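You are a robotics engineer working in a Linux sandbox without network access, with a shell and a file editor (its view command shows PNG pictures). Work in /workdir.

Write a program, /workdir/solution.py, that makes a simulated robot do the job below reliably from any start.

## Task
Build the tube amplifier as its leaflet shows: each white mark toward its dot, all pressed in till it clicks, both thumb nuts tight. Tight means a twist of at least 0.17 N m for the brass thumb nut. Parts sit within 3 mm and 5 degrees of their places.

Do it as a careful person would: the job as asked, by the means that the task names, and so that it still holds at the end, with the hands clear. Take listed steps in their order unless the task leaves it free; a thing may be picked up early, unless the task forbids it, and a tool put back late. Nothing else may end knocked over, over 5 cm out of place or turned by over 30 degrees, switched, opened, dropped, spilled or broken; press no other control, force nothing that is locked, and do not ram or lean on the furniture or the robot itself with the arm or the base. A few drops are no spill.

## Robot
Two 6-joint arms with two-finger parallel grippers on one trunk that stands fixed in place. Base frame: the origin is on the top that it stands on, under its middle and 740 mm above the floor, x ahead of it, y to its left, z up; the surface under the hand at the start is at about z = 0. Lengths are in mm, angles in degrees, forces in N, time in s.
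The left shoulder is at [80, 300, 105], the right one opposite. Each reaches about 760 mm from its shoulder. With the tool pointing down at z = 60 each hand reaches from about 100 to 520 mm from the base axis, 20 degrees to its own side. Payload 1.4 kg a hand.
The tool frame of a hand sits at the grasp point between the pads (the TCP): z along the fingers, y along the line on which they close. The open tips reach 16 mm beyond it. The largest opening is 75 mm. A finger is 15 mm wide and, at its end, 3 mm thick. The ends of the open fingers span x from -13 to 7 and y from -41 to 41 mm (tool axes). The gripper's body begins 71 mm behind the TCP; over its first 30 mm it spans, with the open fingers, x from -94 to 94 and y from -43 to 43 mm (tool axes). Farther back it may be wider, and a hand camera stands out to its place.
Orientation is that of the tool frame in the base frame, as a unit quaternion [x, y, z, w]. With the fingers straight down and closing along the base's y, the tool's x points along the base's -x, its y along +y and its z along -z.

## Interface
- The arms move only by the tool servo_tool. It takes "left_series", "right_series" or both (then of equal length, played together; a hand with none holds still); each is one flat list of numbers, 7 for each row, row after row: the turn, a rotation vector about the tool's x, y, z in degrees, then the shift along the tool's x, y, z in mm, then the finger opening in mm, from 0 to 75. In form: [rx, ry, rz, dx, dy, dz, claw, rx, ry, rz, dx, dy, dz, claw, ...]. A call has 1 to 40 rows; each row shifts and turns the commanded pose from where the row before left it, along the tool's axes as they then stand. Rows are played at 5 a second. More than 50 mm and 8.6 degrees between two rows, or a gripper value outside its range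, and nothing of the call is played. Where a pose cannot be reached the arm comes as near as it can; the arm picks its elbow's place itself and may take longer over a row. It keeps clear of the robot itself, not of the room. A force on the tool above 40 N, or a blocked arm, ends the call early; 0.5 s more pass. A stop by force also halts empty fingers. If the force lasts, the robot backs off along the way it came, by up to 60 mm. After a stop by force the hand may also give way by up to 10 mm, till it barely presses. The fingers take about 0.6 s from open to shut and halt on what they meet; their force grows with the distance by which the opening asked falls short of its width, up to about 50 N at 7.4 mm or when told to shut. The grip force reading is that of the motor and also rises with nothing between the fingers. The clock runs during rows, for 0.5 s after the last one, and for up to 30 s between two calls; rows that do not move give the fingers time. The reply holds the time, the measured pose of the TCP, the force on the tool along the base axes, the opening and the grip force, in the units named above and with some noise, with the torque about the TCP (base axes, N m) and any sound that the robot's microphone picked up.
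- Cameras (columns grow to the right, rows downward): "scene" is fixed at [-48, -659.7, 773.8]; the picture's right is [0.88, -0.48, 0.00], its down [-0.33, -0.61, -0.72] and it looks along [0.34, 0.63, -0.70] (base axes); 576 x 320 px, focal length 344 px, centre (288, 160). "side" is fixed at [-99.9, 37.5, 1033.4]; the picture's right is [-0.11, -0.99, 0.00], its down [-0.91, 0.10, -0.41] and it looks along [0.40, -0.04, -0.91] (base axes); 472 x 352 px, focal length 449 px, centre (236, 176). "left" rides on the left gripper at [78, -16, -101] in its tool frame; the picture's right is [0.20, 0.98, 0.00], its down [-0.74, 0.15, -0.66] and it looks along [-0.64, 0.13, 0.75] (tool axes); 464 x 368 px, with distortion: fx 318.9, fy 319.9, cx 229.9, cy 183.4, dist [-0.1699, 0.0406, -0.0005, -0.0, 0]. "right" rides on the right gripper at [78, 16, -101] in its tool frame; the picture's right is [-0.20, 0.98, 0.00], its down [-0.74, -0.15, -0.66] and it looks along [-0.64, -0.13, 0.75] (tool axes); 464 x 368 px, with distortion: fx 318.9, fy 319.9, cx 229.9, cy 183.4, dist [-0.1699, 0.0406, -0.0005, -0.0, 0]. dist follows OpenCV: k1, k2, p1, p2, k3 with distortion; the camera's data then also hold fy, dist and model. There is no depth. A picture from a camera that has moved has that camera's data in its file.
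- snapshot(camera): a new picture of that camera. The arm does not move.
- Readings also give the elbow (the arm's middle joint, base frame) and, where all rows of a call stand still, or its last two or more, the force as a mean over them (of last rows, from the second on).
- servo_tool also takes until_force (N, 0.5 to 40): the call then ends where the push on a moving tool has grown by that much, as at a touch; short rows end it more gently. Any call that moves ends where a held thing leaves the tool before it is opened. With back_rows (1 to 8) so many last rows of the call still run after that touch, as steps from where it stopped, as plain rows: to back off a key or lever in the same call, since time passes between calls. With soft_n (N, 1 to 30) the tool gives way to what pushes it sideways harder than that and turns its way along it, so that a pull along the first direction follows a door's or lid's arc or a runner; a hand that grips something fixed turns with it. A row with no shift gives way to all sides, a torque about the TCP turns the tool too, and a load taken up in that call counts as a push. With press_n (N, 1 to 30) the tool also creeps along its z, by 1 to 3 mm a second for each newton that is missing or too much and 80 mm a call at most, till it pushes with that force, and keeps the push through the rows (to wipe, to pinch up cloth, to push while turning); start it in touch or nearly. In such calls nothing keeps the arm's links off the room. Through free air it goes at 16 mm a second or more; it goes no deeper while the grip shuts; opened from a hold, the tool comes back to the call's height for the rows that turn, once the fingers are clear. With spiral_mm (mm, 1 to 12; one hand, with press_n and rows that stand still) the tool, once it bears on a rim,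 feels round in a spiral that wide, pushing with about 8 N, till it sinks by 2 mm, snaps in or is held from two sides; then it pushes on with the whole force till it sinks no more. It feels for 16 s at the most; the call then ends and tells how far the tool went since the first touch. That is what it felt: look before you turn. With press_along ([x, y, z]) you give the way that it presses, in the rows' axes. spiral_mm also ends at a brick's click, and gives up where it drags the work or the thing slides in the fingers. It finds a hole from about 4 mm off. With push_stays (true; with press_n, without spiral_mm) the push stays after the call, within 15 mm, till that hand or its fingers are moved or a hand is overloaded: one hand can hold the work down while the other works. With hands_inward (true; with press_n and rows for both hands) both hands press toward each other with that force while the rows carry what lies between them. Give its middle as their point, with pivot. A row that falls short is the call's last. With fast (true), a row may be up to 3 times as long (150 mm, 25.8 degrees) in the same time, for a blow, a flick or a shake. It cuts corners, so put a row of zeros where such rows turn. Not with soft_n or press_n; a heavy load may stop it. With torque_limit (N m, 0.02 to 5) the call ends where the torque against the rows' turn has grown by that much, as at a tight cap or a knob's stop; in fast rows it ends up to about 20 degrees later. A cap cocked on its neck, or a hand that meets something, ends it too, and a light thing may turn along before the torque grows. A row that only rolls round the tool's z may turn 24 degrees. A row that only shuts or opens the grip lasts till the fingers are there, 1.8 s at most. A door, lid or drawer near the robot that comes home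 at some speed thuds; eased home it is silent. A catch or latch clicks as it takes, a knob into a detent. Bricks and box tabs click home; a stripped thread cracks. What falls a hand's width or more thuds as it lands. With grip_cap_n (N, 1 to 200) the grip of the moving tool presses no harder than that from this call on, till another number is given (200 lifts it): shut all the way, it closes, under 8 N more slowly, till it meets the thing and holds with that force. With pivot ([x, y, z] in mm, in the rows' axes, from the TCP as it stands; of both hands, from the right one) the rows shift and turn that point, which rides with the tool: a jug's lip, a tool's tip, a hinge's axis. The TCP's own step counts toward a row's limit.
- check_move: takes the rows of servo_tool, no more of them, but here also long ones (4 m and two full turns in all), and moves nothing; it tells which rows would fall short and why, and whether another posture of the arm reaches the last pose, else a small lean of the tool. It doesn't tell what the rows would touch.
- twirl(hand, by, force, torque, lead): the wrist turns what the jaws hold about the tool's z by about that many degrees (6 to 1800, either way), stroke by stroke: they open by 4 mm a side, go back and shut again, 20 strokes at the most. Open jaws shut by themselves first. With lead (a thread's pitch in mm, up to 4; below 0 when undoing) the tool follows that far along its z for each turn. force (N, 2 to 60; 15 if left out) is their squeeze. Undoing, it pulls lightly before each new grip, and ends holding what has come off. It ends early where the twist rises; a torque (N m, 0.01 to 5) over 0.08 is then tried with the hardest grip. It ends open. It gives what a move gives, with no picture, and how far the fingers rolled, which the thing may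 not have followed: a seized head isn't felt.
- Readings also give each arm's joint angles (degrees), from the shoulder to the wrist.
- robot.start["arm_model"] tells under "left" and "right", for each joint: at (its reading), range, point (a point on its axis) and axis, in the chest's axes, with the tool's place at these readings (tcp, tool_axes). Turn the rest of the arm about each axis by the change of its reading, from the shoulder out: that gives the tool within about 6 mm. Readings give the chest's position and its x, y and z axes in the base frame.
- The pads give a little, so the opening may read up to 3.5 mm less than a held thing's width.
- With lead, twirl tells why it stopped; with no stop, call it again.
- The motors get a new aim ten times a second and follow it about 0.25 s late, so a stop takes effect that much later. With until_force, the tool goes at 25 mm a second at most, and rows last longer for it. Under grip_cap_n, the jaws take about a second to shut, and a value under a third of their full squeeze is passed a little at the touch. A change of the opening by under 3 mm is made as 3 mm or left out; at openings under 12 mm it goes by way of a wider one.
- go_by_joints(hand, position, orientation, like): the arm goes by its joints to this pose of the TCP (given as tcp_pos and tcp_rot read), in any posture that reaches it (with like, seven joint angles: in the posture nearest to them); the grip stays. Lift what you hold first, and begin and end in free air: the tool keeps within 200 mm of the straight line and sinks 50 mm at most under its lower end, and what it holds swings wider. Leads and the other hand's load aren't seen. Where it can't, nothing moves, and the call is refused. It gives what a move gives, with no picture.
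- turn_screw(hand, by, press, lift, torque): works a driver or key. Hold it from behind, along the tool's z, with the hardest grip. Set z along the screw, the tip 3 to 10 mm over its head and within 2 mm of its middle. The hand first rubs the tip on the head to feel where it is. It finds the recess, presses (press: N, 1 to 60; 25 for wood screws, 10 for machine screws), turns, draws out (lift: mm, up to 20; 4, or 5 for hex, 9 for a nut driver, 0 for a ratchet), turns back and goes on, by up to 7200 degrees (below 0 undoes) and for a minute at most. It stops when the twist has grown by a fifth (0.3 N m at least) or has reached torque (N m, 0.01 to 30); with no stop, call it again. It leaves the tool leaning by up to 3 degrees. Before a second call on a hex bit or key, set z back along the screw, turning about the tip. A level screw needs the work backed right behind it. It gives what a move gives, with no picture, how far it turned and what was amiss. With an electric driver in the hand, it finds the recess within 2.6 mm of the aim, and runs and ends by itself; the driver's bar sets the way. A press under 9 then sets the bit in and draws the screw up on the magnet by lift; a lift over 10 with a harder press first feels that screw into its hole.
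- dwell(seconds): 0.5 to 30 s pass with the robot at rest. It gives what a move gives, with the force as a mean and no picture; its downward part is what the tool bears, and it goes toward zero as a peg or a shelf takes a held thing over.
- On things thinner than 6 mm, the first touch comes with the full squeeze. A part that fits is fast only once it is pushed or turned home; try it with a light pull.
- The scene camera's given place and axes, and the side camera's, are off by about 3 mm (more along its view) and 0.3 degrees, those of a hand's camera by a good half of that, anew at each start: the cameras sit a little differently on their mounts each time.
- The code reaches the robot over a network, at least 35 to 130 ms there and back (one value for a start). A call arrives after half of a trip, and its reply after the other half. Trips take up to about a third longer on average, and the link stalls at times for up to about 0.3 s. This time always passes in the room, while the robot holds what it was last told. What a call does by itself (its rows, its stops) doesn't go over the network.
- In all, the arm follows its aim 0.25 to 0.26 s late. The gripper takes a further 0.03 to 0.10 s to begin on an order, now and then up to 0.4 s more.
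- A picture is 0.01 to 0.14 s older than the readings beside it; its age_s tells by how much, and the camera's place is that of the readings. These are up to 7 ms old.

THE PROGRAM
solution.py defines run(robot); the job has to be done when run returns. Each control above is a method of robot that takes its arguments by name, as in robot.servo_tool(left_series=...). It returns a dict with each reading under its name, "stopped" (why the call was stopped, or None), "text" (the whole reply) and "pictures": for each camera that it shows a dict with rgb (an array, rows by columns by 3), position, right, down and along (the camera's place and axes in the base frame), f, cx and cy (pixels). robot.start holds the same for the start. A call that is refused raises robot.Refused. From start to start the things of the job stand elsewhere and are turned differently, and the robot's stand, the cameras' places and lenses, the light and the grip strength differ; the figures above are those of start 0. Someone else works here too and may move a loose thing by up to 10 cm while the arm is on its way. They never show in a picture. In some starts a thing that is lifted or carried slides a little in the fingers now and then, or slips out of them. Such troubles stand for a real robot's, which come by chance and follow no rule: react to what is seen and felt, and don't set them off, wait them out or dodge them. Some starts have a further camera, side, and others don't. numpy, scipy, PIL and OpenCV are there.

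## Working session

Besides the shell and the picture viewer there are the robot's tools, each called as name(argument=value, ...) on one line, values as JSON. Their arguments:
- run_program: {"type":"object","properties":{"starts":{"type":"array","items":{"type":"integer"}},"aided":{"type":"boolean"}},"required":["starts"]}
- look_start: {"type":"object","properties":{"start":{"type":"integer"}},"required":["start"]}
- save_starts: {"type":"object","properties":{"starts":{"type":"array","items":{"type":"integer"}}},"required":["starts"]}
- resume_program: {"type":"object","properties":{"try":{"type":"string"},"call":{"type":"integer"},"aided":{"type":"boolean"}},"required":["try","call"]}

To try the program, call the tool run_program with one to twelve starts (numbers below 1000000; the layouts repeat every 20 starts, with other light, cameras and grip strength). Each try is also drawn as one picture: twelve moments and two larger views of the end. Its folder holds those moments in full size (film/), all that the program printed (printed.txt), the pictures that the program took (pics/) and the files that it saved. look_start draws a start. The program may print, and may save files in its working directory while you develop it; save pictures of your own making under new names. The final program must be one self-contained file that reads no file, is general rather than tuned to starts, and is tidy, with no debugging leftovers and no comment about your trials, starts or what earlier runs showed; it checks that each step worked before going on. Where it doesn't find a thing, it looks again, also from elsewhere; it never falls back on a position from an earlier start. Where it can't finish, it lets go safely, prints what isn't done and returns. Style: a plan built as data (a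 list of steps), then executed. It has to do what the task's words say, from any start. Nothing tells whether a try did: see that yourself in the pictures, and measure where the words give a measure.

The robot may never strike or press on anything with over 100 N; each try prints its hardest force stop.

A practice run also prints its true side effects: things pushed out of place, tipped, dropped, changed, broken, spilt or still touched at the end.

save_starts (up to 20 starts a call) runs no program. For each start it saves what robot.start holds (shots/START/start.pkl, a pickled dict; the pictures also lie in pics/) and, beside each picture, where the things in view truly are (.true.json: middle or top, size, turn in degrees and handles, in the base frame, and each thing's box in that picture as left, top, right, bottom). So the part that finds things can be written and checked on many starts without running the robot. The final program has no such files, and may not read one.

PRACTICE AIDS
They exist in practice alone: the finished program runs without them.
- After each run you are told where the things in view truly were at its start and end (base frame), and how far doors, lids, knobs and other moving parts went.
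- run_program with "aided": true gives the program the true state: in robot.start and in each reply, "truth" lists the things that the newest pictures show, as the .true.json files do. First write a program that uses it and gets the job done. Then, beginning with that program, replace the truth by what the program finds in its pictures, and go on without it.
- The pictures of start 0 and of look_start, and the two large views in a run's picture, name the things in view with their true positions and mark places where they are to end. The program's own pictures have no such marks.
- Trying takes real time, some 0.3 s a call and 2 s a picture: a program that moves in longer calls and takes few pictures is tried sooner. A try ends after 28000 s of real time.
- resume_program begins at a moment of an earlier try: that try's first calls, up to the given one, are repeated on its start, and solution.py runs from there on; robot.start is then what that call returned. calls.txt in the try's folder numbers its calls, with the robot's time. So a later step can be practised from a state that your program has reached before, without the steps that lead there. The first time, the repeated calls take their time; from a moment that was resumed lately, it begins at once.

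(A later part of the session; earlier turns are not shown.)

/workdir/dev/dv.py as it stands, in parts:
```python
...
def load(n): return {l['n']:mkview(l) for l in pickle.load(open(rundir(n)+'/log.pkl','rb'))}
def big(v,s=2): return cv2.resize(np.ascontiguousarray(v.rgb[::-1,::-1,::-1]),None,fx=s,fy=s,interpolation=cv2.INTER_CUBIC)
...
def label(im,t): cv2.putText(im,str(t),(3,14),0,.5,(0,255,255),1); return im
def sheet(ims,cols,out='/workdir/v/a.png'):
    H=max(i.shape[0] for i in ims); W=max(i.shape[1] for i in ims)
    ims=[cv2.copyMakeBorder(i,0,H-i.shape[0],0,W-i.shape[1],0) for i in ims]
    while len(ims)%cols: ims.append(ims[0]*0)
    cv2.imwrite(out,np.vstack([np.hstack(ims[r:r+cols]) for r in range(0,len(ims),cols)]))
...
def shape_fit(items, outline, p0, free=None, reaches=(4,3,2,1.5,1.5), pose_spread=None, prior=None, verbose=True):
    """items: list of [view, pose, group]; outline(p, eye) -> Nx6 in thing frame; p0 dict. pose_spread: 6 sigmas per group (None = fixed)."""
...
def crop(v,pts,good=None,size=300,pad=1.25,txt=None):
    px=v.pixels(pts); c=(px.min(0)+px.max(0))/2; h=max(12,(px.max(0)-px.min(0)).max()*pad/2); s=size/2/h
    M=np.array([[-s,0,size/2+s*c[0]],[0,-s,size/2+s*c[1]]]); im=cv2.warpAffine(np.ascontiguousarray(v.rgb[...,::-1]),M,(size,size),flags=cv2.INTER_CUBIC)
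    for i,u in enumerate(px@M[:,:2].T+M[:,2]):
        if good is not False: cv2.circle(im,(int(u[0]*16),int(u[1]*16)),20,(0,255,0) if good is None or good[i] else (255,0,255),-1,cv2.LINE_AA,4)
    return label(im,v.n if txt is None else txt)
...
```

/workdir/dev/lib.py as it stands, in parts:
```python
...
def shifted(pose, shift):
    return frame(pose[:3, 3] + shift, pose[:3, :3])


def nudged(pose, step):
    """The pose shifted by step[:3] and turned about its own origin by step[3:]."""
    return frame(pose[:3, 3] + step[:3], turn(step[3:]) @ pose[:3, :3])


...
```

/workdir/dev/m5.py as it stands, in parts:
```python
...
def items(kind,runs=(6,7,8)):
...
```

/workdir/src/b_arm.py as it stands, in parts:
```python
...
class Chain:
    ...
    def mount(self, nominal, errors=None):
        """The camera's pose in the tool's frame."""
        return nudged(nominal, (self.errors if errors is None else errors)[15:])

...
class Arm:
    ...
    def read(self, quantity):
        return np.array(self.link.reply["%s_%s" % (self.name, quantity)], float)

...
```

View /workdir/start0/pics/000_side.png

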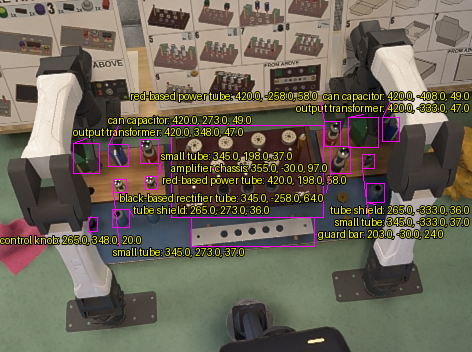

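```bash
cd /workdir; ls runs; grep -n "== state" runs/021_start2/out.txt; sed -n '/small tube/,$p' runs/021_start2/out.txt | cut -c1-200 | head -70; head -30 runs/021_start2/calls.txt; tail -5 runs/021_start2/calls.txt
```

```text
002_start10
003_start0
004_start8
005_start8
006_start8
007_start8
008_start3
009_start8
010_start8
011_start8
012_start8
013_start8
014_start8
015_start8
016_start8
017_start8
018_start3
019_start1
019_start14
019_start2
019_start3
019_start5
019_start9
020_start2
021_start2
1:[114] == state 2
6:[123] == state picked
23:[151] == state 3
28:[161] == state picked
45:[195] == state 4
50:[205] == state picked
61:[228] == state 5
66:[239] == state picked
76:[258] == state 6
81:[267] == state picked
91:[286] == state 7
97:[295] == state picked
111:[317] == state 8
116:[327] == state picked
[286] right small tube right 8.0 yaw -1 -11 lean 22
[288]   seen 0.8 [ 1.1  0.6 -0.3  0.1  0.1 -0. ]
[290]   seen 0.73 [ 1.2  1.4 -0.3  0.2  0.   0. ]
[295]   SLID
[295]   held 295 0.6 [0. 0. 0. 0. 0. 0.]
[295] == state picked
[297]   SLID
[297]   held 297 0.8 [0. 0. 0. 0. 0. 0.]
[297]   chassis 297 (109, 0.86, array([-1.1,  1.2,  0.4, -0.1, -0.1,  0.1]))
[300]   SLID
[300]   held 300 0.69 [0. 0. 0. 0. 0. 0.]
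[300]   chassis 300 (112, 0.82, array([-0.9,  1.2,  0.6, -0. ,  0. ,  0.1]))
[303]   hover [-0.2  0.   0.3 -0.2  0.1 -0. ]
[305]   down -8.5 [-0.1  0.3  0.  -0.3  0.2 -0. ]
[308]   press 12 [-0.8  0.4  8.5  1.  -0.6  0.4] [-1.6 -2.1 15.2] []
[309]   press 18 [-1.1 -0.3  6.8  0.7 -0.4  0.2] [-1.  -0.9 21.9] []
[310]   press 24 [-3.  -1.6  2.9 -0.   0.3  0.4] [-1.4 -0.2 25.5] []
[311]   press 30 [-3.8 -3.4  2.5 -0.4  0.4  0.5] [-2.5 -0.4 30.4] []
[312]   press 36 [-4.7 -4.3  1.8 -0.5  0.7  0.3] [-3.1 -3.8 33.4] []
[317] == state 8
[318] left small tube left 7.7 yaw -1 9 lean 22
[320]   seen 0.85 [ 0.5 -1.6  0.3 -0.   0.   0. ]
[322]   seen 0.85 [ 0.9 -0.4  0.3  0.   0.  -0. ]
[327]   held 327 0.59 [-0.2 -0.3 -0.1  0.1 -0.3 -0. ]
[327] == state picked
[329]   SLID
[329]   held 329 0.6 [0. 0. 0. 0. 0. 0.]
[329]   chassis 329 (94, 0.84, array([-0.3, -0.5, -0. ,  0. , -0. , -0.1]))
[335]   held 335 0.49 [-0.2 -0.2 -0.1  0.  -0.3 -0. ]
[335]   chassis 335 (84, 0.72, array([ 1.1, -0.5,  1.3, -0.1, -0.4, -0.1]))
[340]   hover [-0.5  0.7 -0.9  0.4  0.1 -0. ]
[342]   down -6.0 [-0.1  0.3  0.   0.5  0.1  0. ]
[345]   press 12 [-0.7 -0.3  7.7  0.  -0.9 -0.2] [-4.8  0.3 15.9] []
[346]   press 18 [-1.5  0.4  5.7  0.2 -0.8 -0.4] [-3.4  1.6 19.6] []
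[347]   press 24 [-3.3  3.3  0.7  1.2 -0.4 -0.4] [-3.4  0.2 25.2] []
[348]   press 30 [-4.2  3.2 -0.2  1.3 -0.1 -0.6] [-4.6  0.8 29.5] []
[349]   press 36 [-4.8  3.8 -1.4  1.2 -0.  -0.5] [-4.7  1.5 34.2] []
[352] real 495 cpu 24
1 2.6 s servo_tool
2 5.4 s servo_tool
3 8.8 s servo_tool
4 8.8 s snapshot
5 10.8 s servo_tool
6 10.9 s snapshot
7 13.8 s servo_tool
8 13.9 s snapshot
9 17.7 s servo_tool
10 17.8 s snapshot
11 21.7 s servo_tool
12 21.8 s snapshot
13 24.6 s servo_tool
14 24.6 s snapshot
15 27.1 s servo_tool
16 27.2 s snapshot
17 30.4 s servo_tool
18 33.8 s servo_tool
19 33.9 s snapshot
20 36.0 s servo_tool
21 36.1 s snapshot
22 39.4 s servo_tool
23 39.5 s snapshot
24 43.5 s servo_tool
25 43.6 s snapshot
26 47.7 s servo_tool
27 47.8 s snapshot
28 50.9 s servo_tool
29 51.0 s snapshot
30 53.7 s servo_tool
348 458.2 s servo_tool
349 459.6 s servo_tool
350 461.0 s servo_tool
351 461.1 s snapshot
352 462.5 s servo_tool
```

```bash
cd /workdir/dev; cat > /tmp/a.py <<'E'
from dv import *
V=load(21)
print([(n,v.notes['where'][:14],v.notes['held']) for n,v in V.items() if n>280])
ims=[]
for n,v in V.items():
    if n>=286 and len(ims)<12: ims.append(label(big(v,1),n))
sheet(ims,4)
E
PYTHONPATH=. python3 /tmp/a.py
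```

```text
Traceback (most recent call last):
  File "/tmp/a.py", line 1, in <module>
    from dv import *
  File "/workdir/dev/dv.py", line 2, in <module>
    from lib import *
  File "/workdir/dev/lib.py", line 11, in <module>
    import cv2
ModuleNotFoundError: No module named 'cv2'
```

View /workdir/v/a.png

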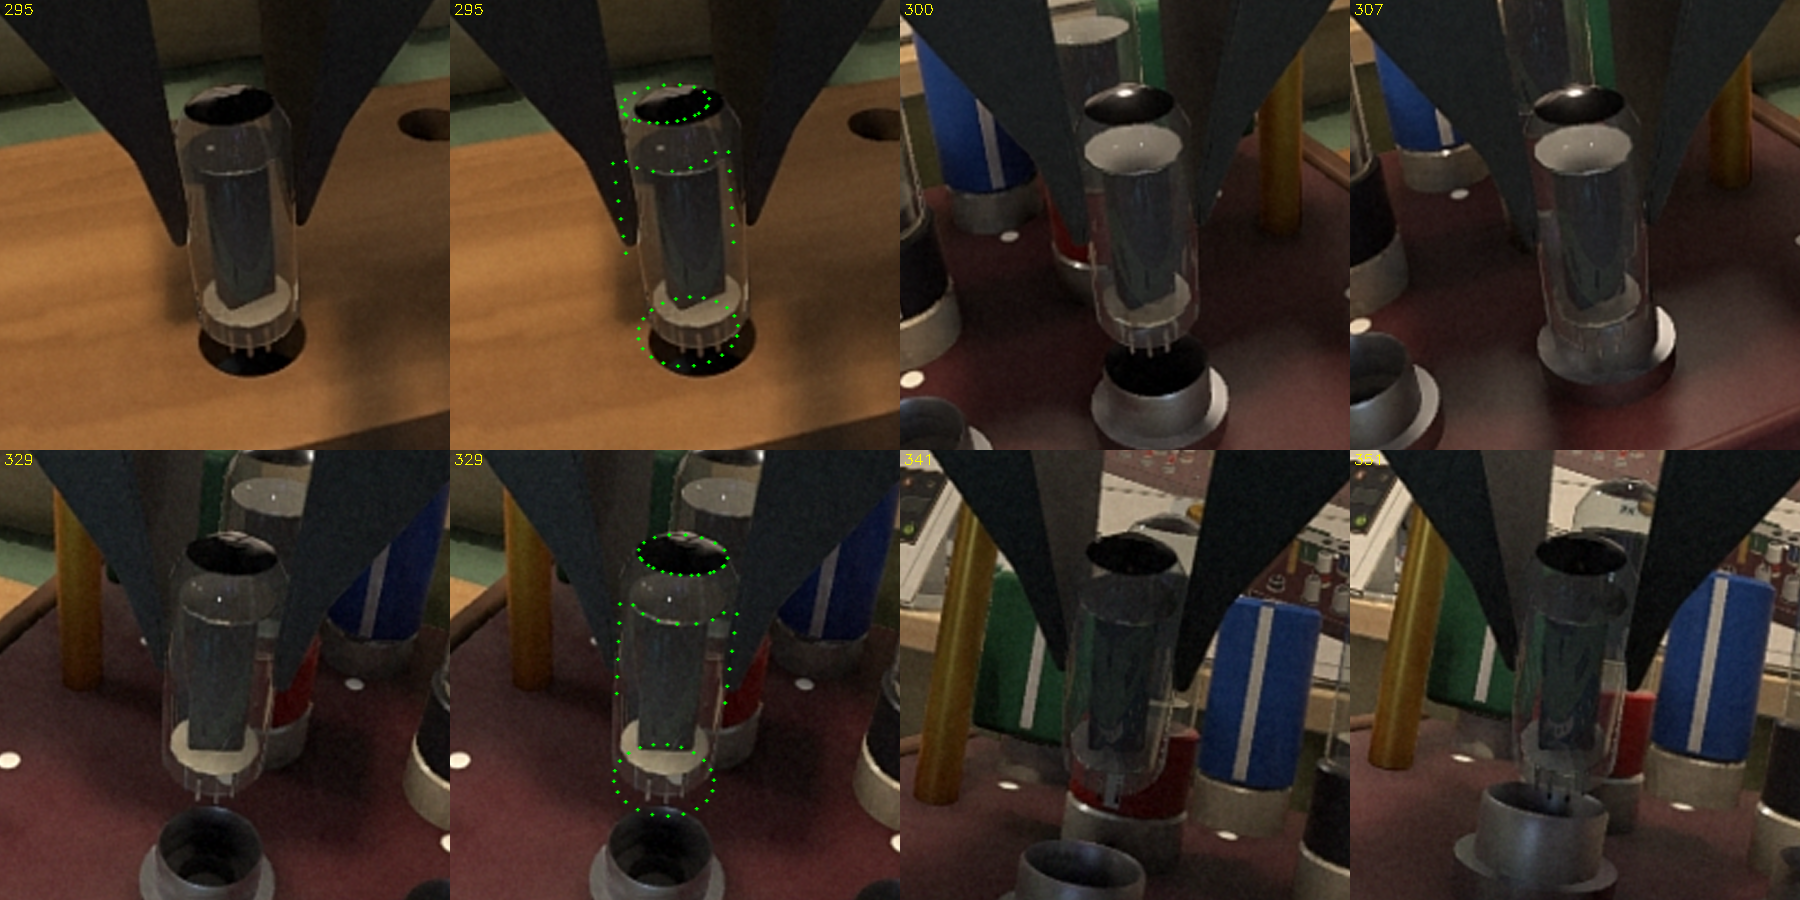

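```bash
cd /workdir/dev; echo $PYTHONPATH; cat > /workdir/p <<'E'
#!/bin/bash
# run python from stdin with dev helpers
cd /workdir/dev; PYTHONPATH=$PYTHONPATH:/workdir/dev python3 -c "from dv import *; from sub import *; exec(sys.stdin.read())"
E
chmod +x /workdir/p; /workdir/p <<'E'
V=load(21)
print([(n,v.notes['where'][:14],v.notes['held']) for n,v in V.items() if n>280])
ims=[]
for n,v in V.items():
    if n>=286 and len(ims)<12: ims.append(label(big(v,1),n))
sheet(ims,4)
E
cat m5.py | head -60
```

```text
[(283, 'fit<run', 'power tube'), (286, 'fit<run', None), (288, 'sight_part<pic', None), (290, 'sight_part<pic', None), (295, 'pick<fit', 'small tube'), (297, 'insert<fit', 'small tube'), (300, 'insert<fit', 'small tube'), (304, 'insert<fit', 'small tube'), (307, 'fit<run', 'small tube'), (314, 'fit<run', 'small tube'), (317, 'fit<run', None), (320, 'sight_part<pic', None), (322, 'sight_part<pic', None), (327, 'pick<fit', 'small tube'), (329, 'insert<fit', 'small tube'), (335, 'insert<fit', 'small tube'), (341, 'insert<fit', 'small tube'), (344, 'fit<run', 'small tube'), (351, 'fit<run', 'small tube')]
from dv import *
import itertools
NOM=dict(transformer=[(420,348,17),(420,-333,22)],cap=[(420,273,3),(420,-408,8)],red=[(420,198,-11),(420,-258,-6)],rect=[(345,-258,27)],small=[(345,198,0),(345,273,0),(345,-333,0)],shield=[(265,273,0),(265,198,0),(265,-333,0)],knob=[(265,348,-25),(265,-408,-20)],nut=[(265,-258,0),(205,-258,0)])
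Z0=dict(transformer=25.5,cap=25.5,red=25.5,rect=25.5,small=9,shield=9,knob=9,nut=9)
H=dict(transformer=57,cap=61,red=80,rect=92,small=56,shield=53,knob=22,nut=12); RR=dict(transformer=28,cap=18,red=17,rect=17,small=11,shield=14,knob=15,nut=13)
def BOX(e,h,lo,hi,r):
    half=np.array([h-r,h-r,(hi-lo)/2-r]); c=np.array([0,0,(hi+lo)/2]); E=np.eye(3); o=[]
    for ax in range(3):
        a,b=(ax+1)%3,(ax+2)%3
        for s,t in itertools.product((1,-1),repeat=2):
            m=c+s*half[a]*E[a]+t*half[b]*E[b]; f1=s*(e-m)[a]-r; f2=t*(e-m)[b]-r
            n=abs(f2)*s*E[a]+abs(f1)*t*E[b]; n/=np.linalg.norm(n)
            if f1*f2<0: o.append(L(m+r*n-half[ax]*E[ax],m+r*n+half[ax]*E[ax],10))
    return np.vstack(o)
def ST(x,w,z0,z1,n): return np.vstack([L((-x,s*w,z0+1.5),(-x,s*w,z1-1.5),n) for s in(1,-1)]+[L((-x,-1,z),(-x,1,z),2) for z in(z0,z1)])
def TM(z,x0,x1,w): return np.vstack([L((x0+1,s*w,z),(x1-1,s*w,z),4) for s in(1,-1)]+[L((x,-.5,z),(x,.5,z),1) for x in(x0,x1)])
O=(0,0)
def tube(p,e): return np.vstack([NR(e,(0,0,0.5),p['rb'],14,70),FL(e,O,p['rb'],3,17,5),ST(p['sx'],p['sw'],p['s0'],p['s1'],5),NR(e,(0,0,p['z1']),p['rm'],12,85),NR(e,(0,0,p['z2']),p['rm'],12,85),NR(e,(0,0,p['zg']),p['rg'],10,80),FL(e,O,p['rl'],30,p['z2']-3,6)])
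M=dict(
 transformer=(lambda p,e:np.vstack([BOX(e,p['h'],0,p['top'],p['r']),ST(p['sx'],p['sw'],p['s0'],p['s1'],12),TM(p['top']+.3,p['t0'],p['t1'],p['tw'])]),dict(h=22.5,top=57.5,r=3.5,sx=23,sw=2.2,s0=2,s1=52,t0=-17,t1=-5,tw=2)),
 cap=(lambda p,e:np.vstack([NR(e,(0,0,.5),p['r']-.3,14,70),FL(e,O,p['r'],4,55,12),ST(p['sx'],p['sw'],p['s0'],p['s1'],12),N((0,0,p['top']),p['rd'],24)]),dict(r=17.3,top=61,rd=13.5,sx=17.5,sw=2.2,s0=2,s1=56)),
 red=(tube,dict(rb=16.3,sx=16.6,sw=2.2,s0=1,s1=17.5,z1=28,rm=12.6,z2=62,zg=75,rg=10.5,rl=15)),
 rect=(tube,dict(rb=16.3,sx=16.6,sw=2.2,s0=1,s1=17.5,z1=28,rm=12.6,z2=74,zg=87,rg=10.5,rl=15)),
 small=(lambda p,e:np.vstack([NR(e,(0,0,p['z1']),p['rm'],10,85),NR(e,(0,0,p['z2']),p['rm'],10,85),NR(e,(0,0,p['zg']),p['rg'],10,80),FL(e,O,p['rl'],20,42,6)]),dict(z1=13,rm=8.3,z2=43,zg=53,rg=7.3,rl=10.2)),
 shield=(lambda p,e:np.vstack([NR(e,(0,0,0),p['r'],12,70),FL(e,O,p['r'],4,48,10),N((0,0,p['top']),p['rt'],24),N((0,0,p['top']),p['rh'],16)]),dict(r=13.8,top=53.2,rt=12.1,rh=6.6)),
 knob=(lambda p,e:np.vstack([NR(e,(0,0,0),p['rs'],14,75),FL(e,O,p['r'],8,18,4),N((0,0,p['top']),p['rt'],24),TM(p['top']+.3,p['t0'],p['t1'],p['tw'])]),dict(rs=14.5,r=13,top=21.3,rt=12.3,t0=1.5,t1=13.5,tw=1.1)),
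 nut=(lambda p,e:np.vstack([NR(e,(0,0,0.5),p['r']-.3,12,70),FR(e,(0,0,p['top']-.4),p['r']-.3,14,80),N((0,0,p['top']),p['rh'],12)]),dict(r=12.3,top=11,rh=3.1)))
def items(kind,runs=(6,7,8)):
    I=[]
    for run in runs:
        V=load(run); C=pickle.load(open(rundir(run)+'/cal.pkl','rb'))[0]; T=C@inverse(upright([357,-30,61]))
        gone={k:n for k,n in zip(('transformer','cap','red','rect','small','shield','knob'),(39,79,118,155,191,228,261))} if run==7 else {}
        for i,(x,y,w) in enumerate(NOM[kind]):
            P=T@upright([x,y,Z0[kind]],w)
            for n,v in V.items():
                if y<0 and n>gone.get(kind,1e9) or run==7 and (n<28 or v.hand=='left'): continue
                pil=[(*carry(T,[a,b,0])[:2],RR[k],0,Z0[k]+H[k]) for k in NOM for a,b,_ in NOM[k] if (a,b)!=(x,y) and not(b<0 and n>gone.get(k,1e9))]
                pts=carry(P,np.vstack([N((0,0,z),RR[kind]*.8,8) for z in(0,H[kind]/2,H[kind])])[:,:3])
                if (v.shows(v.pixels(pts))&~hidden(v.eye,pts,pil)).mean()>.85 and np.linalg.norm(v.eye-P[:3,3])<300 and (kind in('small','shield','nut','knob') or abs(wrap(bearing(carry(inverse(P),v.eye))-180))<65): I.append([v,P,(run,v.hand,i),pil])
    return I
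if __name__=='__main__':
  ims=[]
  for kind in sys.argv[1:]:
    I=items(kind); f,p=M[kind]; print(kind,[(it[2][0],it[0].n) for it in I])
    for g in {it[2] for it in I}:
        J=[it for it in I if it[2]==g]; q,d,P,G=shape_fit(J,f,p,free=[list(p)[0]],prior={list(p)[0]:.001},reaches=(9,7,5,3),pose_spread=np.array([3,3,2,.5,.5,3]),verbose=False)
        for it in J: it[1]=nudged(it[1],d[g])
    for rep in range(2):
        q,d,P,G=shape_fit(I,f,p,reaches=(5,4,3,2),pose_spread=np.array([3,3,2,.5,.5,3]),verbose=False); p=q
        for it in I: it[1]=nudged(it[1],d[it[2]])
    J=[[it[0],it[1],k,it[3]] for k,it in enumerate(I)]
    q,d,P,G=shape_fit(J,f,p,reaches=(2,1.5),pose_spread=np.array([.4,.4,.4,.3,.3,.5]))
    print(' z',[round(it[1][2,3],1) for it in I])
    o=np.argsort([np.linalg.norm(it[0].eye-it[1][:3,3]) for it in I])[:6]
    row=[crop(I[k][0],P[k],G[k],300,1.3) for k in o]; ims+=row+[row[0]*0]*(6-len(row))
  sheet(ims,6,'/workdir/v/%s.png'%('a' if sys.argv[1]=='transformer' else 'b'))
```

View /workdir/v/a.png

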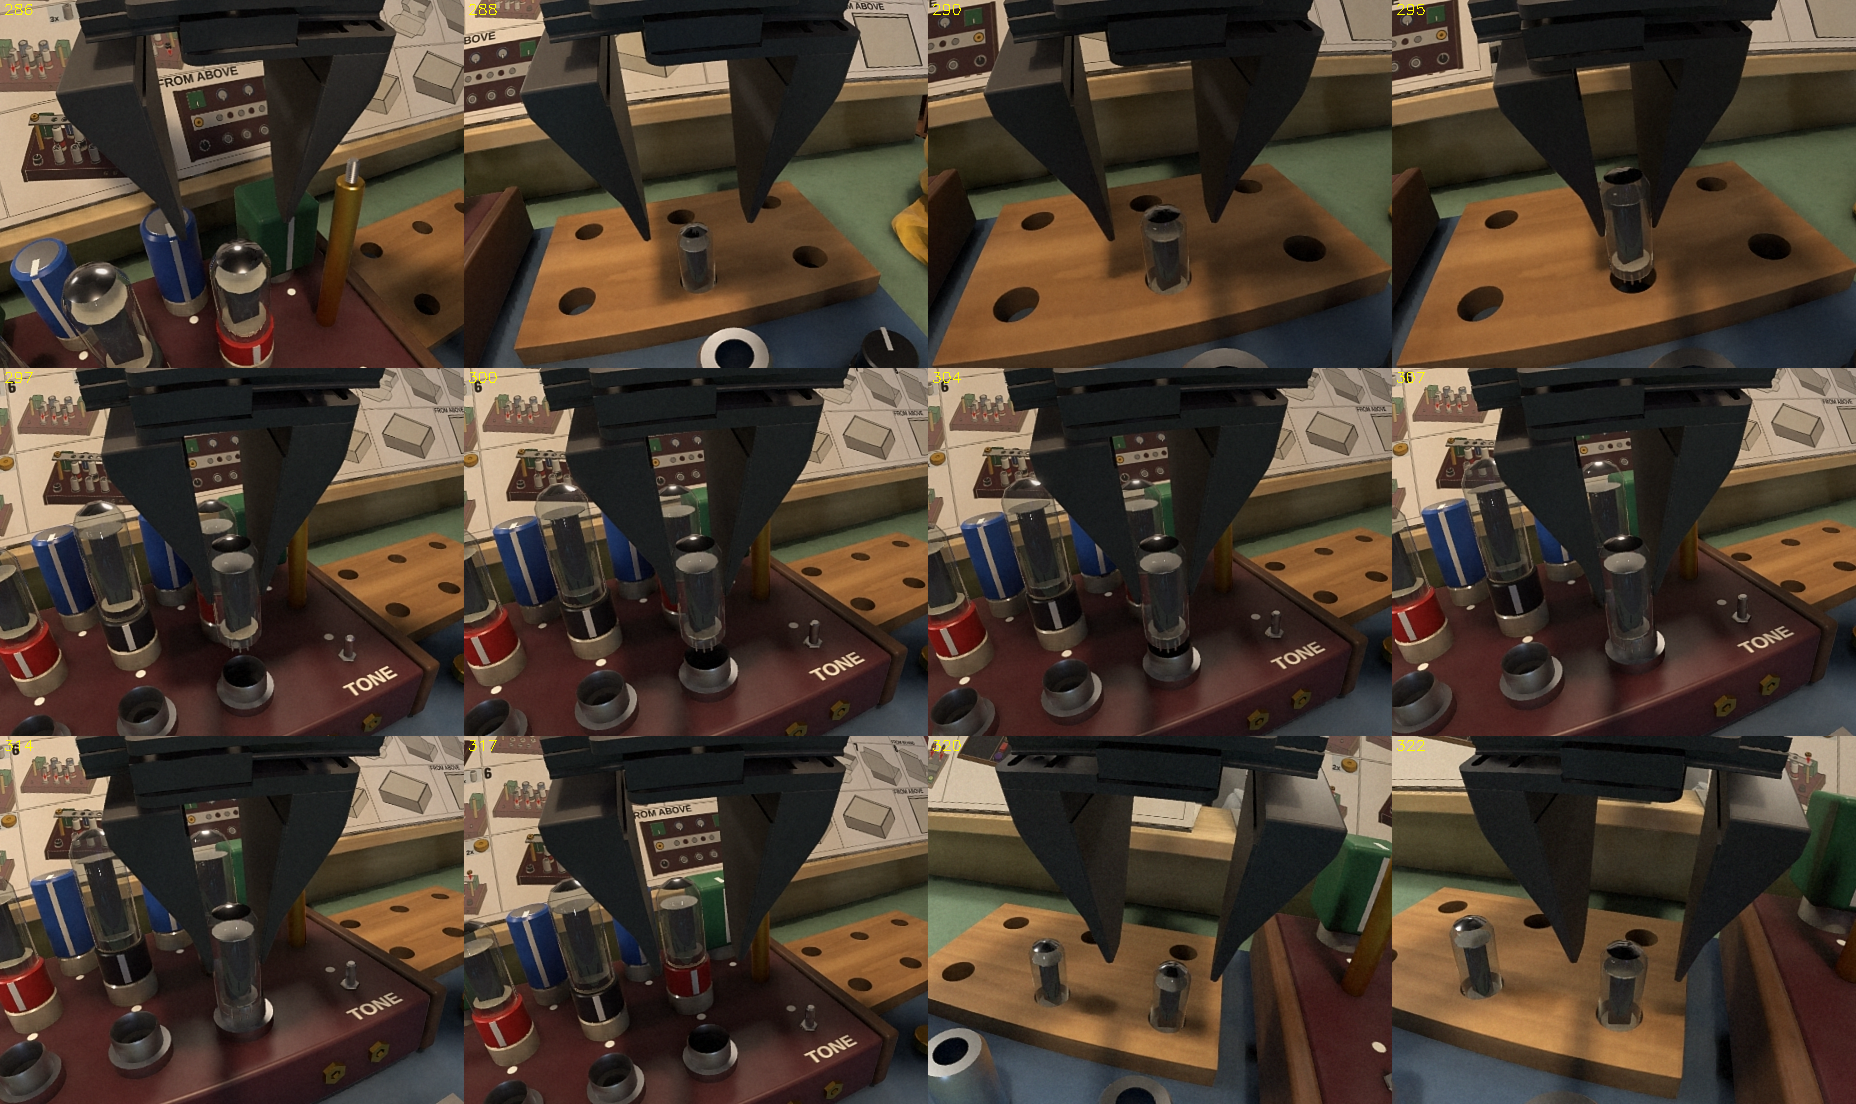

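```bash
/workdir/p <<'E'
V=load(21); I=[]
for g,ns in (('r',(295,297,300,304)),('l',(327,329,335,341))):
    h=V[ns[0]].notes['hold']; print(g,h)
    for n in ns:
        v=V[n]; v.pose=v.mount.copy(); I.append([v,h.copy(),g])
def f(p,e): return np.vstack([NR(e,(0,0,p['z1']),p['rm'],14,110),N((0,0,p['z2']),p['rm'],24),NR(e,(0,0,p['zg']),p['rg'],12,100),NR(e,(0,0,p['z0']),p['r0'],10,70),FL(e,(0,0),p['rl'],12,28,4)])
p=dict(z1=14,rm=8.76,z2=43.75,zg=52.5,rg=7.7,z0=8,r0=9.3,rl=10.3)
for rep in range(3):
    p,d,P,G=shape_fit(I,f,p,reaches=(5,4,3,2),pose_spread=np.array([.7,1.5,.7,.5,.7,.5]),prior=dict(z2=.2,zg=.2,rm=.1,rg=.2))
    print(d)
    for it in I: it[1]=nudged(it[1],d[it[2]])
sheet([crop(it[0],P[k],G[k],400,1.3) for k,it in enumerate(I)],4)
E
```

```text
r [[-0.92  0.06 -0.38 14.7 ]
 [ 0.07  1.   -0.    0.  ]
 [ 0.38 -0.03 -0.93 39.48]
 [ 0.    0.    0.    1.  ]]
l [[-0.83 -0.42 -0.38 14.42]
 [-0.45  0.89 -0.    0.  ]
 [ 0.33  0.17 -0.93 40.11]
 [ 0.    0.    0.    1.  ]]
{'z1': (14.71, 0.31), 'rm': (8.7, 0.06), 'z2': (43.64, 0.22), 'zg': (53.03, 0.23), 'rg': (8.1, 0.1), 'z0': (11.8, 0.35), 'r0': (11.53, 0.17), 'rl': (9.1, 0.06)} rms 0.43 good 0.51
{'l': array([-1.03,  0.04, -0.14, -0.47, -2.01,  0.15]), 'r': array([-0.04,  0.11, -0.46, -3.15, -2.71,  0.08])}
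{'z1': (14.71, 0.23), 'rm': (8.67, 0.05), 'z2': (43.64, 0.14), 'zg': (53.03, 0.14), 'rg': (8.05, 0.09), 'z0': (11.04, 0.28), 'r0': (10.85, 0.16), 'rl': (9.13, 0.05)} rms 0.45 good 0.51
{'l': array([-0.13,  0.06,  0.03, -0.03, -0.22,  0.02]), 'r': array([-0.04, -0.33, -0.03,  0.38, -0.1 , -0.11])}
{'z1': (14.64, 0.23), 'rm': (8.63, 0.05), 'z2': (43.63, 0.14), 'zg': (53.03, 0.14), 'rg': (8.0, 0.09), 'z0': (9.55, 0.28), 'r0': (9.53, 0.14), 'rl': (9.21, 0.06)} rms 0.44 good 0.53
{'l': array([-0.02,  0.08, -0.04, -0.15, -0.1 ,  0.05]), 'r': array([-0.17, -0.28,  0.12,  0.49, -0.17, -0.13])}
```

View /workdir/v/a.png

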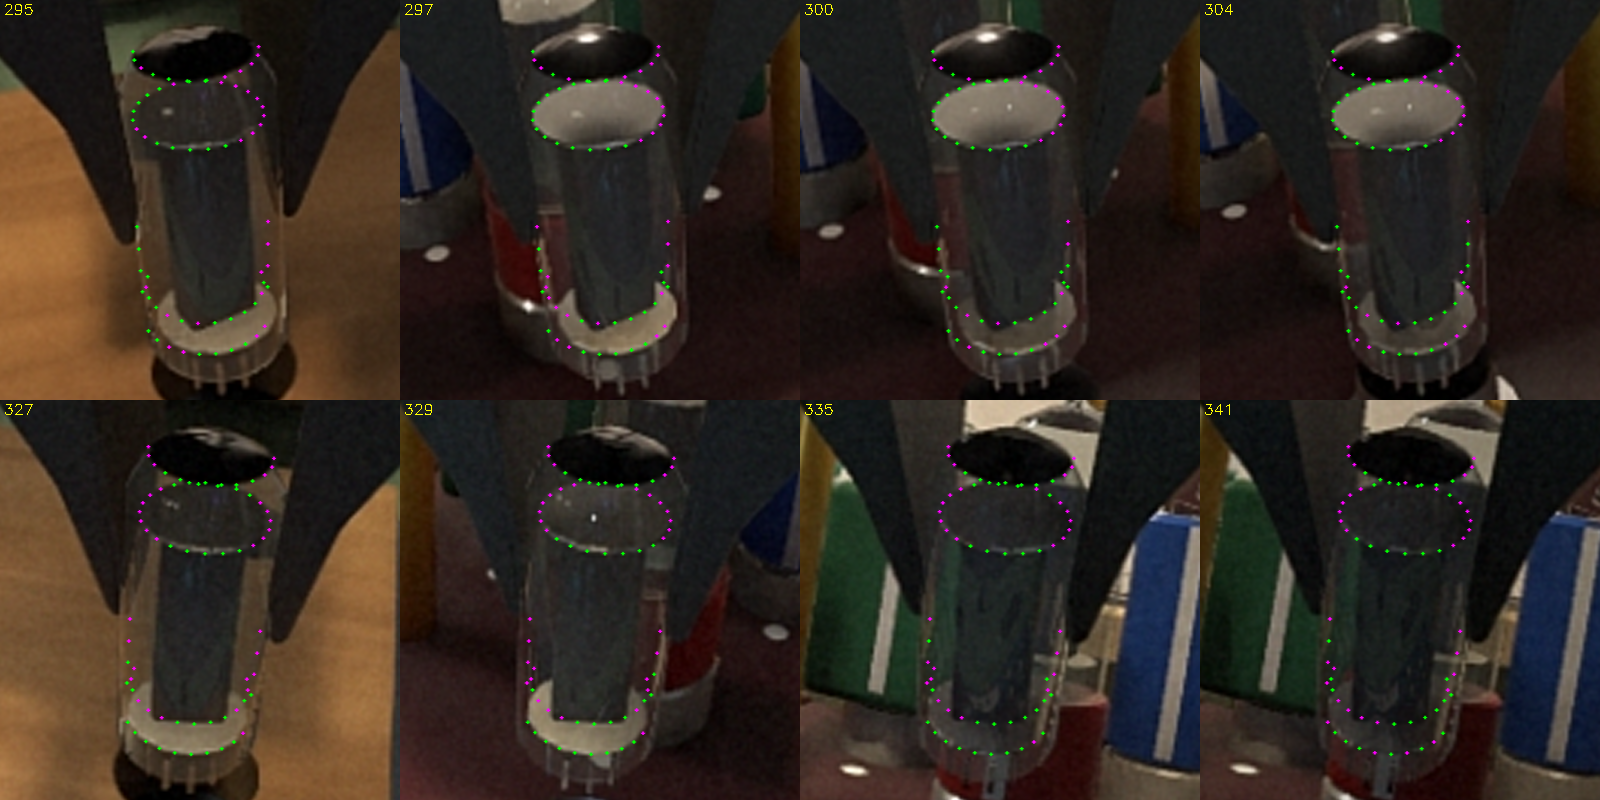

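```bash
/workdir/p <<'E'
V=load(21); I=[]
for g,ns in (('r',(295,297,300,304)),('l',(327,329,335,341))):
    h=V[ns[0]].notes['hold']
    if g=='r': h=shifted(h,[0,-1,0])
    for n in ns:
        v=V[n]; v.pose=v.mount.copy(); I.append([v,h.copy(),g])
def f(p,e): return np.vstack([NR(e,(0,0,p['z1']),p['rm'],14,110),N((0,0,p['z2']),p['rm'],24),NR(e,(0,0,p['zg']),p['rg'],12,100),NR(e,(0,0,p['z0']),p['r0'],10,70),FL(e,(0,0),p['rl'],8,28,6),FR(e,(0,0,p['zt']),p['rt'],10,80)])
p=dict(z1=9,rm=8.76,z2=43.75,zg=52.5,rg=7.7,z0=3.5,r0=8.5,rl=10.4,zt=53.2,rt=7.5)
for rep in range(3):
    p,d,P,G=shape_fit(I,f,p,reaches=(4,3,2),pose_spread=np.array([.7,1.5,.7,.5,.7,.5]),prior=dict(z2=.2,zg=.2,rm=.1,rg=.2,rl=.2,r0=.5))
    print(d)
    for it in I: it[1]=nudged(it[1],d[it[2]])
sheet([crop(it[0],P[k],G[k],400,1.3) for k,it in enumerate(I)],4)
E
```

```text
{'z1': (8.98, 0.3), 'rm': (8.81, 0.05), 'z2': (43.66, 0.21), 'zg': (52.81, 0.22), 'rg': (7.89, 0.09), 'z0': (4.15, 0.33), 'r0': (9.79, 0.1), 'rl': (10.73, 0.06), 'zt': (52.18, 0.26), 'rt': (8.2, 0.24)} rms 0.34 good 0.64
{'l': array([-0.66, -0.01, -0.6 , -0.39, -1.94,  0.13]), 'r': array([ 0.37, -1.38, -0.63,  0.26, -2.09, -0.09])}
{'z1': (8.95, 0.23), 'rm': (8.81, 0.04), 'z2': (43.65, 0.14), 'zg': (52.82, 0.14), 'rg': (7.91, 0.08), 'z0': (4.21, 0.26), 'r0': (9.86, 0.09), 'rl': (10.73, 0.05), 'zt': (52.15, 0.2), 'rt': (8.28, 0.21)} rms 0.34 good 0.64
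{'l': array([-0.05,  0.02,  0.  , -0.02, -0.06,  0.01]), 'r': array([-0.01,  0.01, -0.06, -0.02, -0.1 ,  0.01])}
{'z1': (8.91, 0.23), 'rm': (8.8, 0.04), 'z2': (43.64, 0.14), 'zg': (52.84, 0.14), 'rg': (7.91, 0.08), 'z0': (4.17, 0.26), 'r0': (9.87, 0.09), 'rl': (10.73, 0.05), 'zt': (52.11, 0.19), 'rt': (8.28, 0.18)} rms 0.33 good 0.64
{'l': array([-0.01,  0.01, -0.01, -0.07, -0.  ,  0.03]), 'r': array([-0.02, -0.01, -0.01,  0.02, -0.01, -0.  ])}
```

View /workdir/v/a.png

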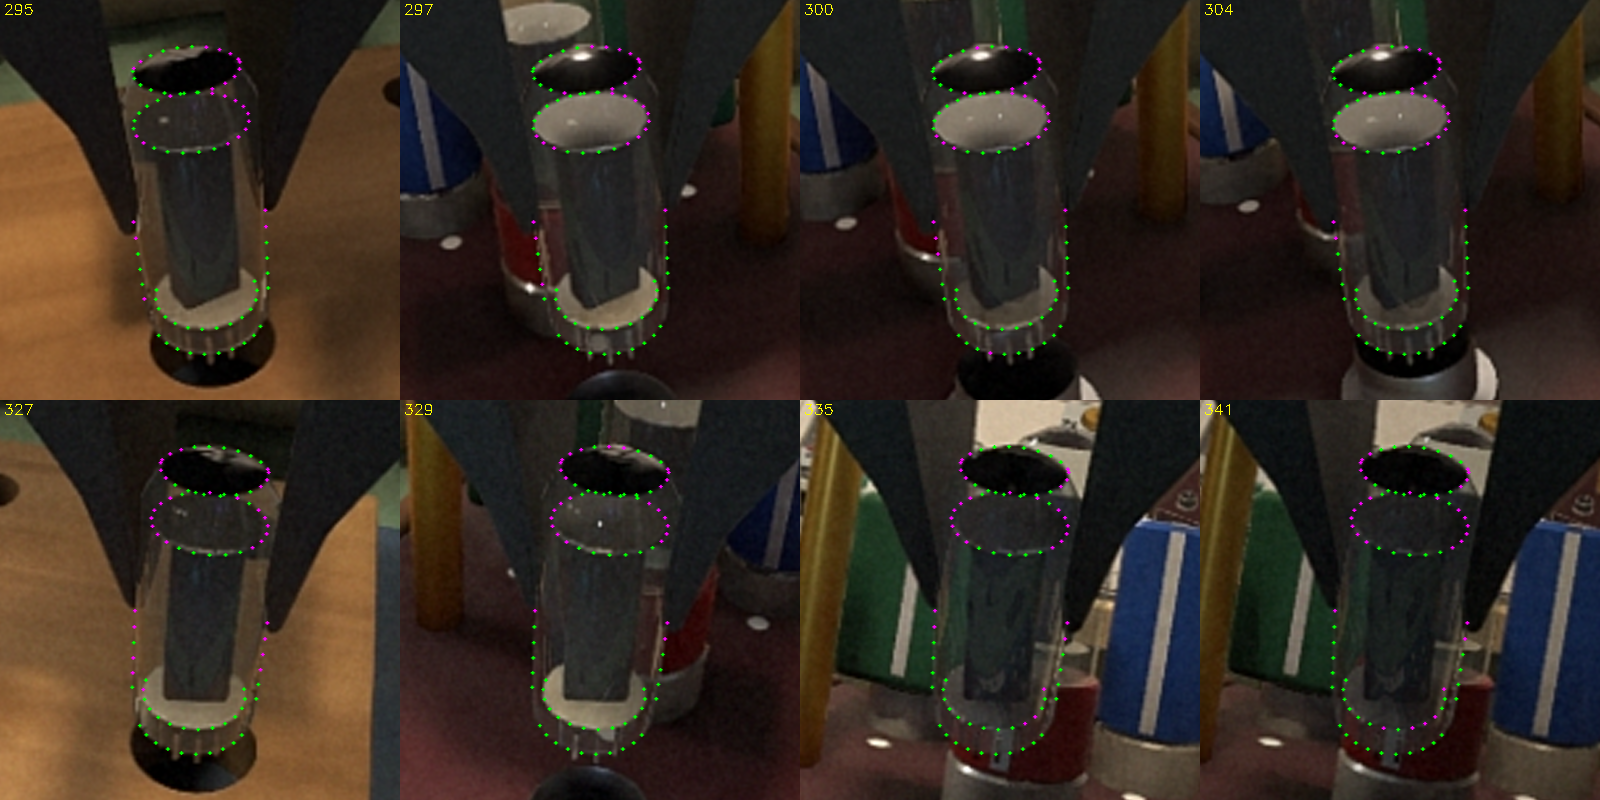

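```bash
/workdir/p <<'E'
V=load(21); I=[]
for g,ns in (('r',(295,297,300,304)),('l',(327,329,335,341))):
    h=V[ns[0]].notes['hold']
    if g=='r': h=shifted(h,[0,-2.2,0])
    for n in ns:
        v=V[n]; v.pose=v.mount.copy(); I.append([v,h.copy(),g])
def f(p,e): return np.vstack([NR(e,(0,0,p['z1']),p['rm'],14,110),N((0,0,p['z2']),p['rm'],24),N((0,0,p['zg']),p['rg'],24),NR(e,(0,0,p['z0']),p['r0'],10,70),FL(e,(0,0),p['rl'],8,28,6)])
p=dict(z1=9,rm=8.76,z2=43.75,zg=52.5,rg=7.7,z0=3.5,r0=9.5,rl=10.6)
p,d,P,G=shape_fit(I,f,p,reaches=(4,3,2,2),pose_spread=np.array([.5,1.5,.5,.5,.1,.5]),prior=dict(z2=.2,zg=.2,rm=.1,rg=.2,rl=.2,r0=.5)); print(d)
E
```

```text
{'z1': (9.01, 0.25), 'rm': (8.85, 0.04), 'z2': (43.69, 0.17), 'zg': (52.68, 0.16), 'rg': (7.7, 0.05), 'z0': (4.11, 0.28), 'r0': (9.78, 0.09), 'rl': (10.77, 0.05)} rms 0.36 good 0.66
{'l': array([-0.78,  0.04, -0.23, -0.38, -1.67,  0.13]), 'r': array([ 0.25, -0.24, -0.3 ,  0.33, -1.87, -0.11])}
```

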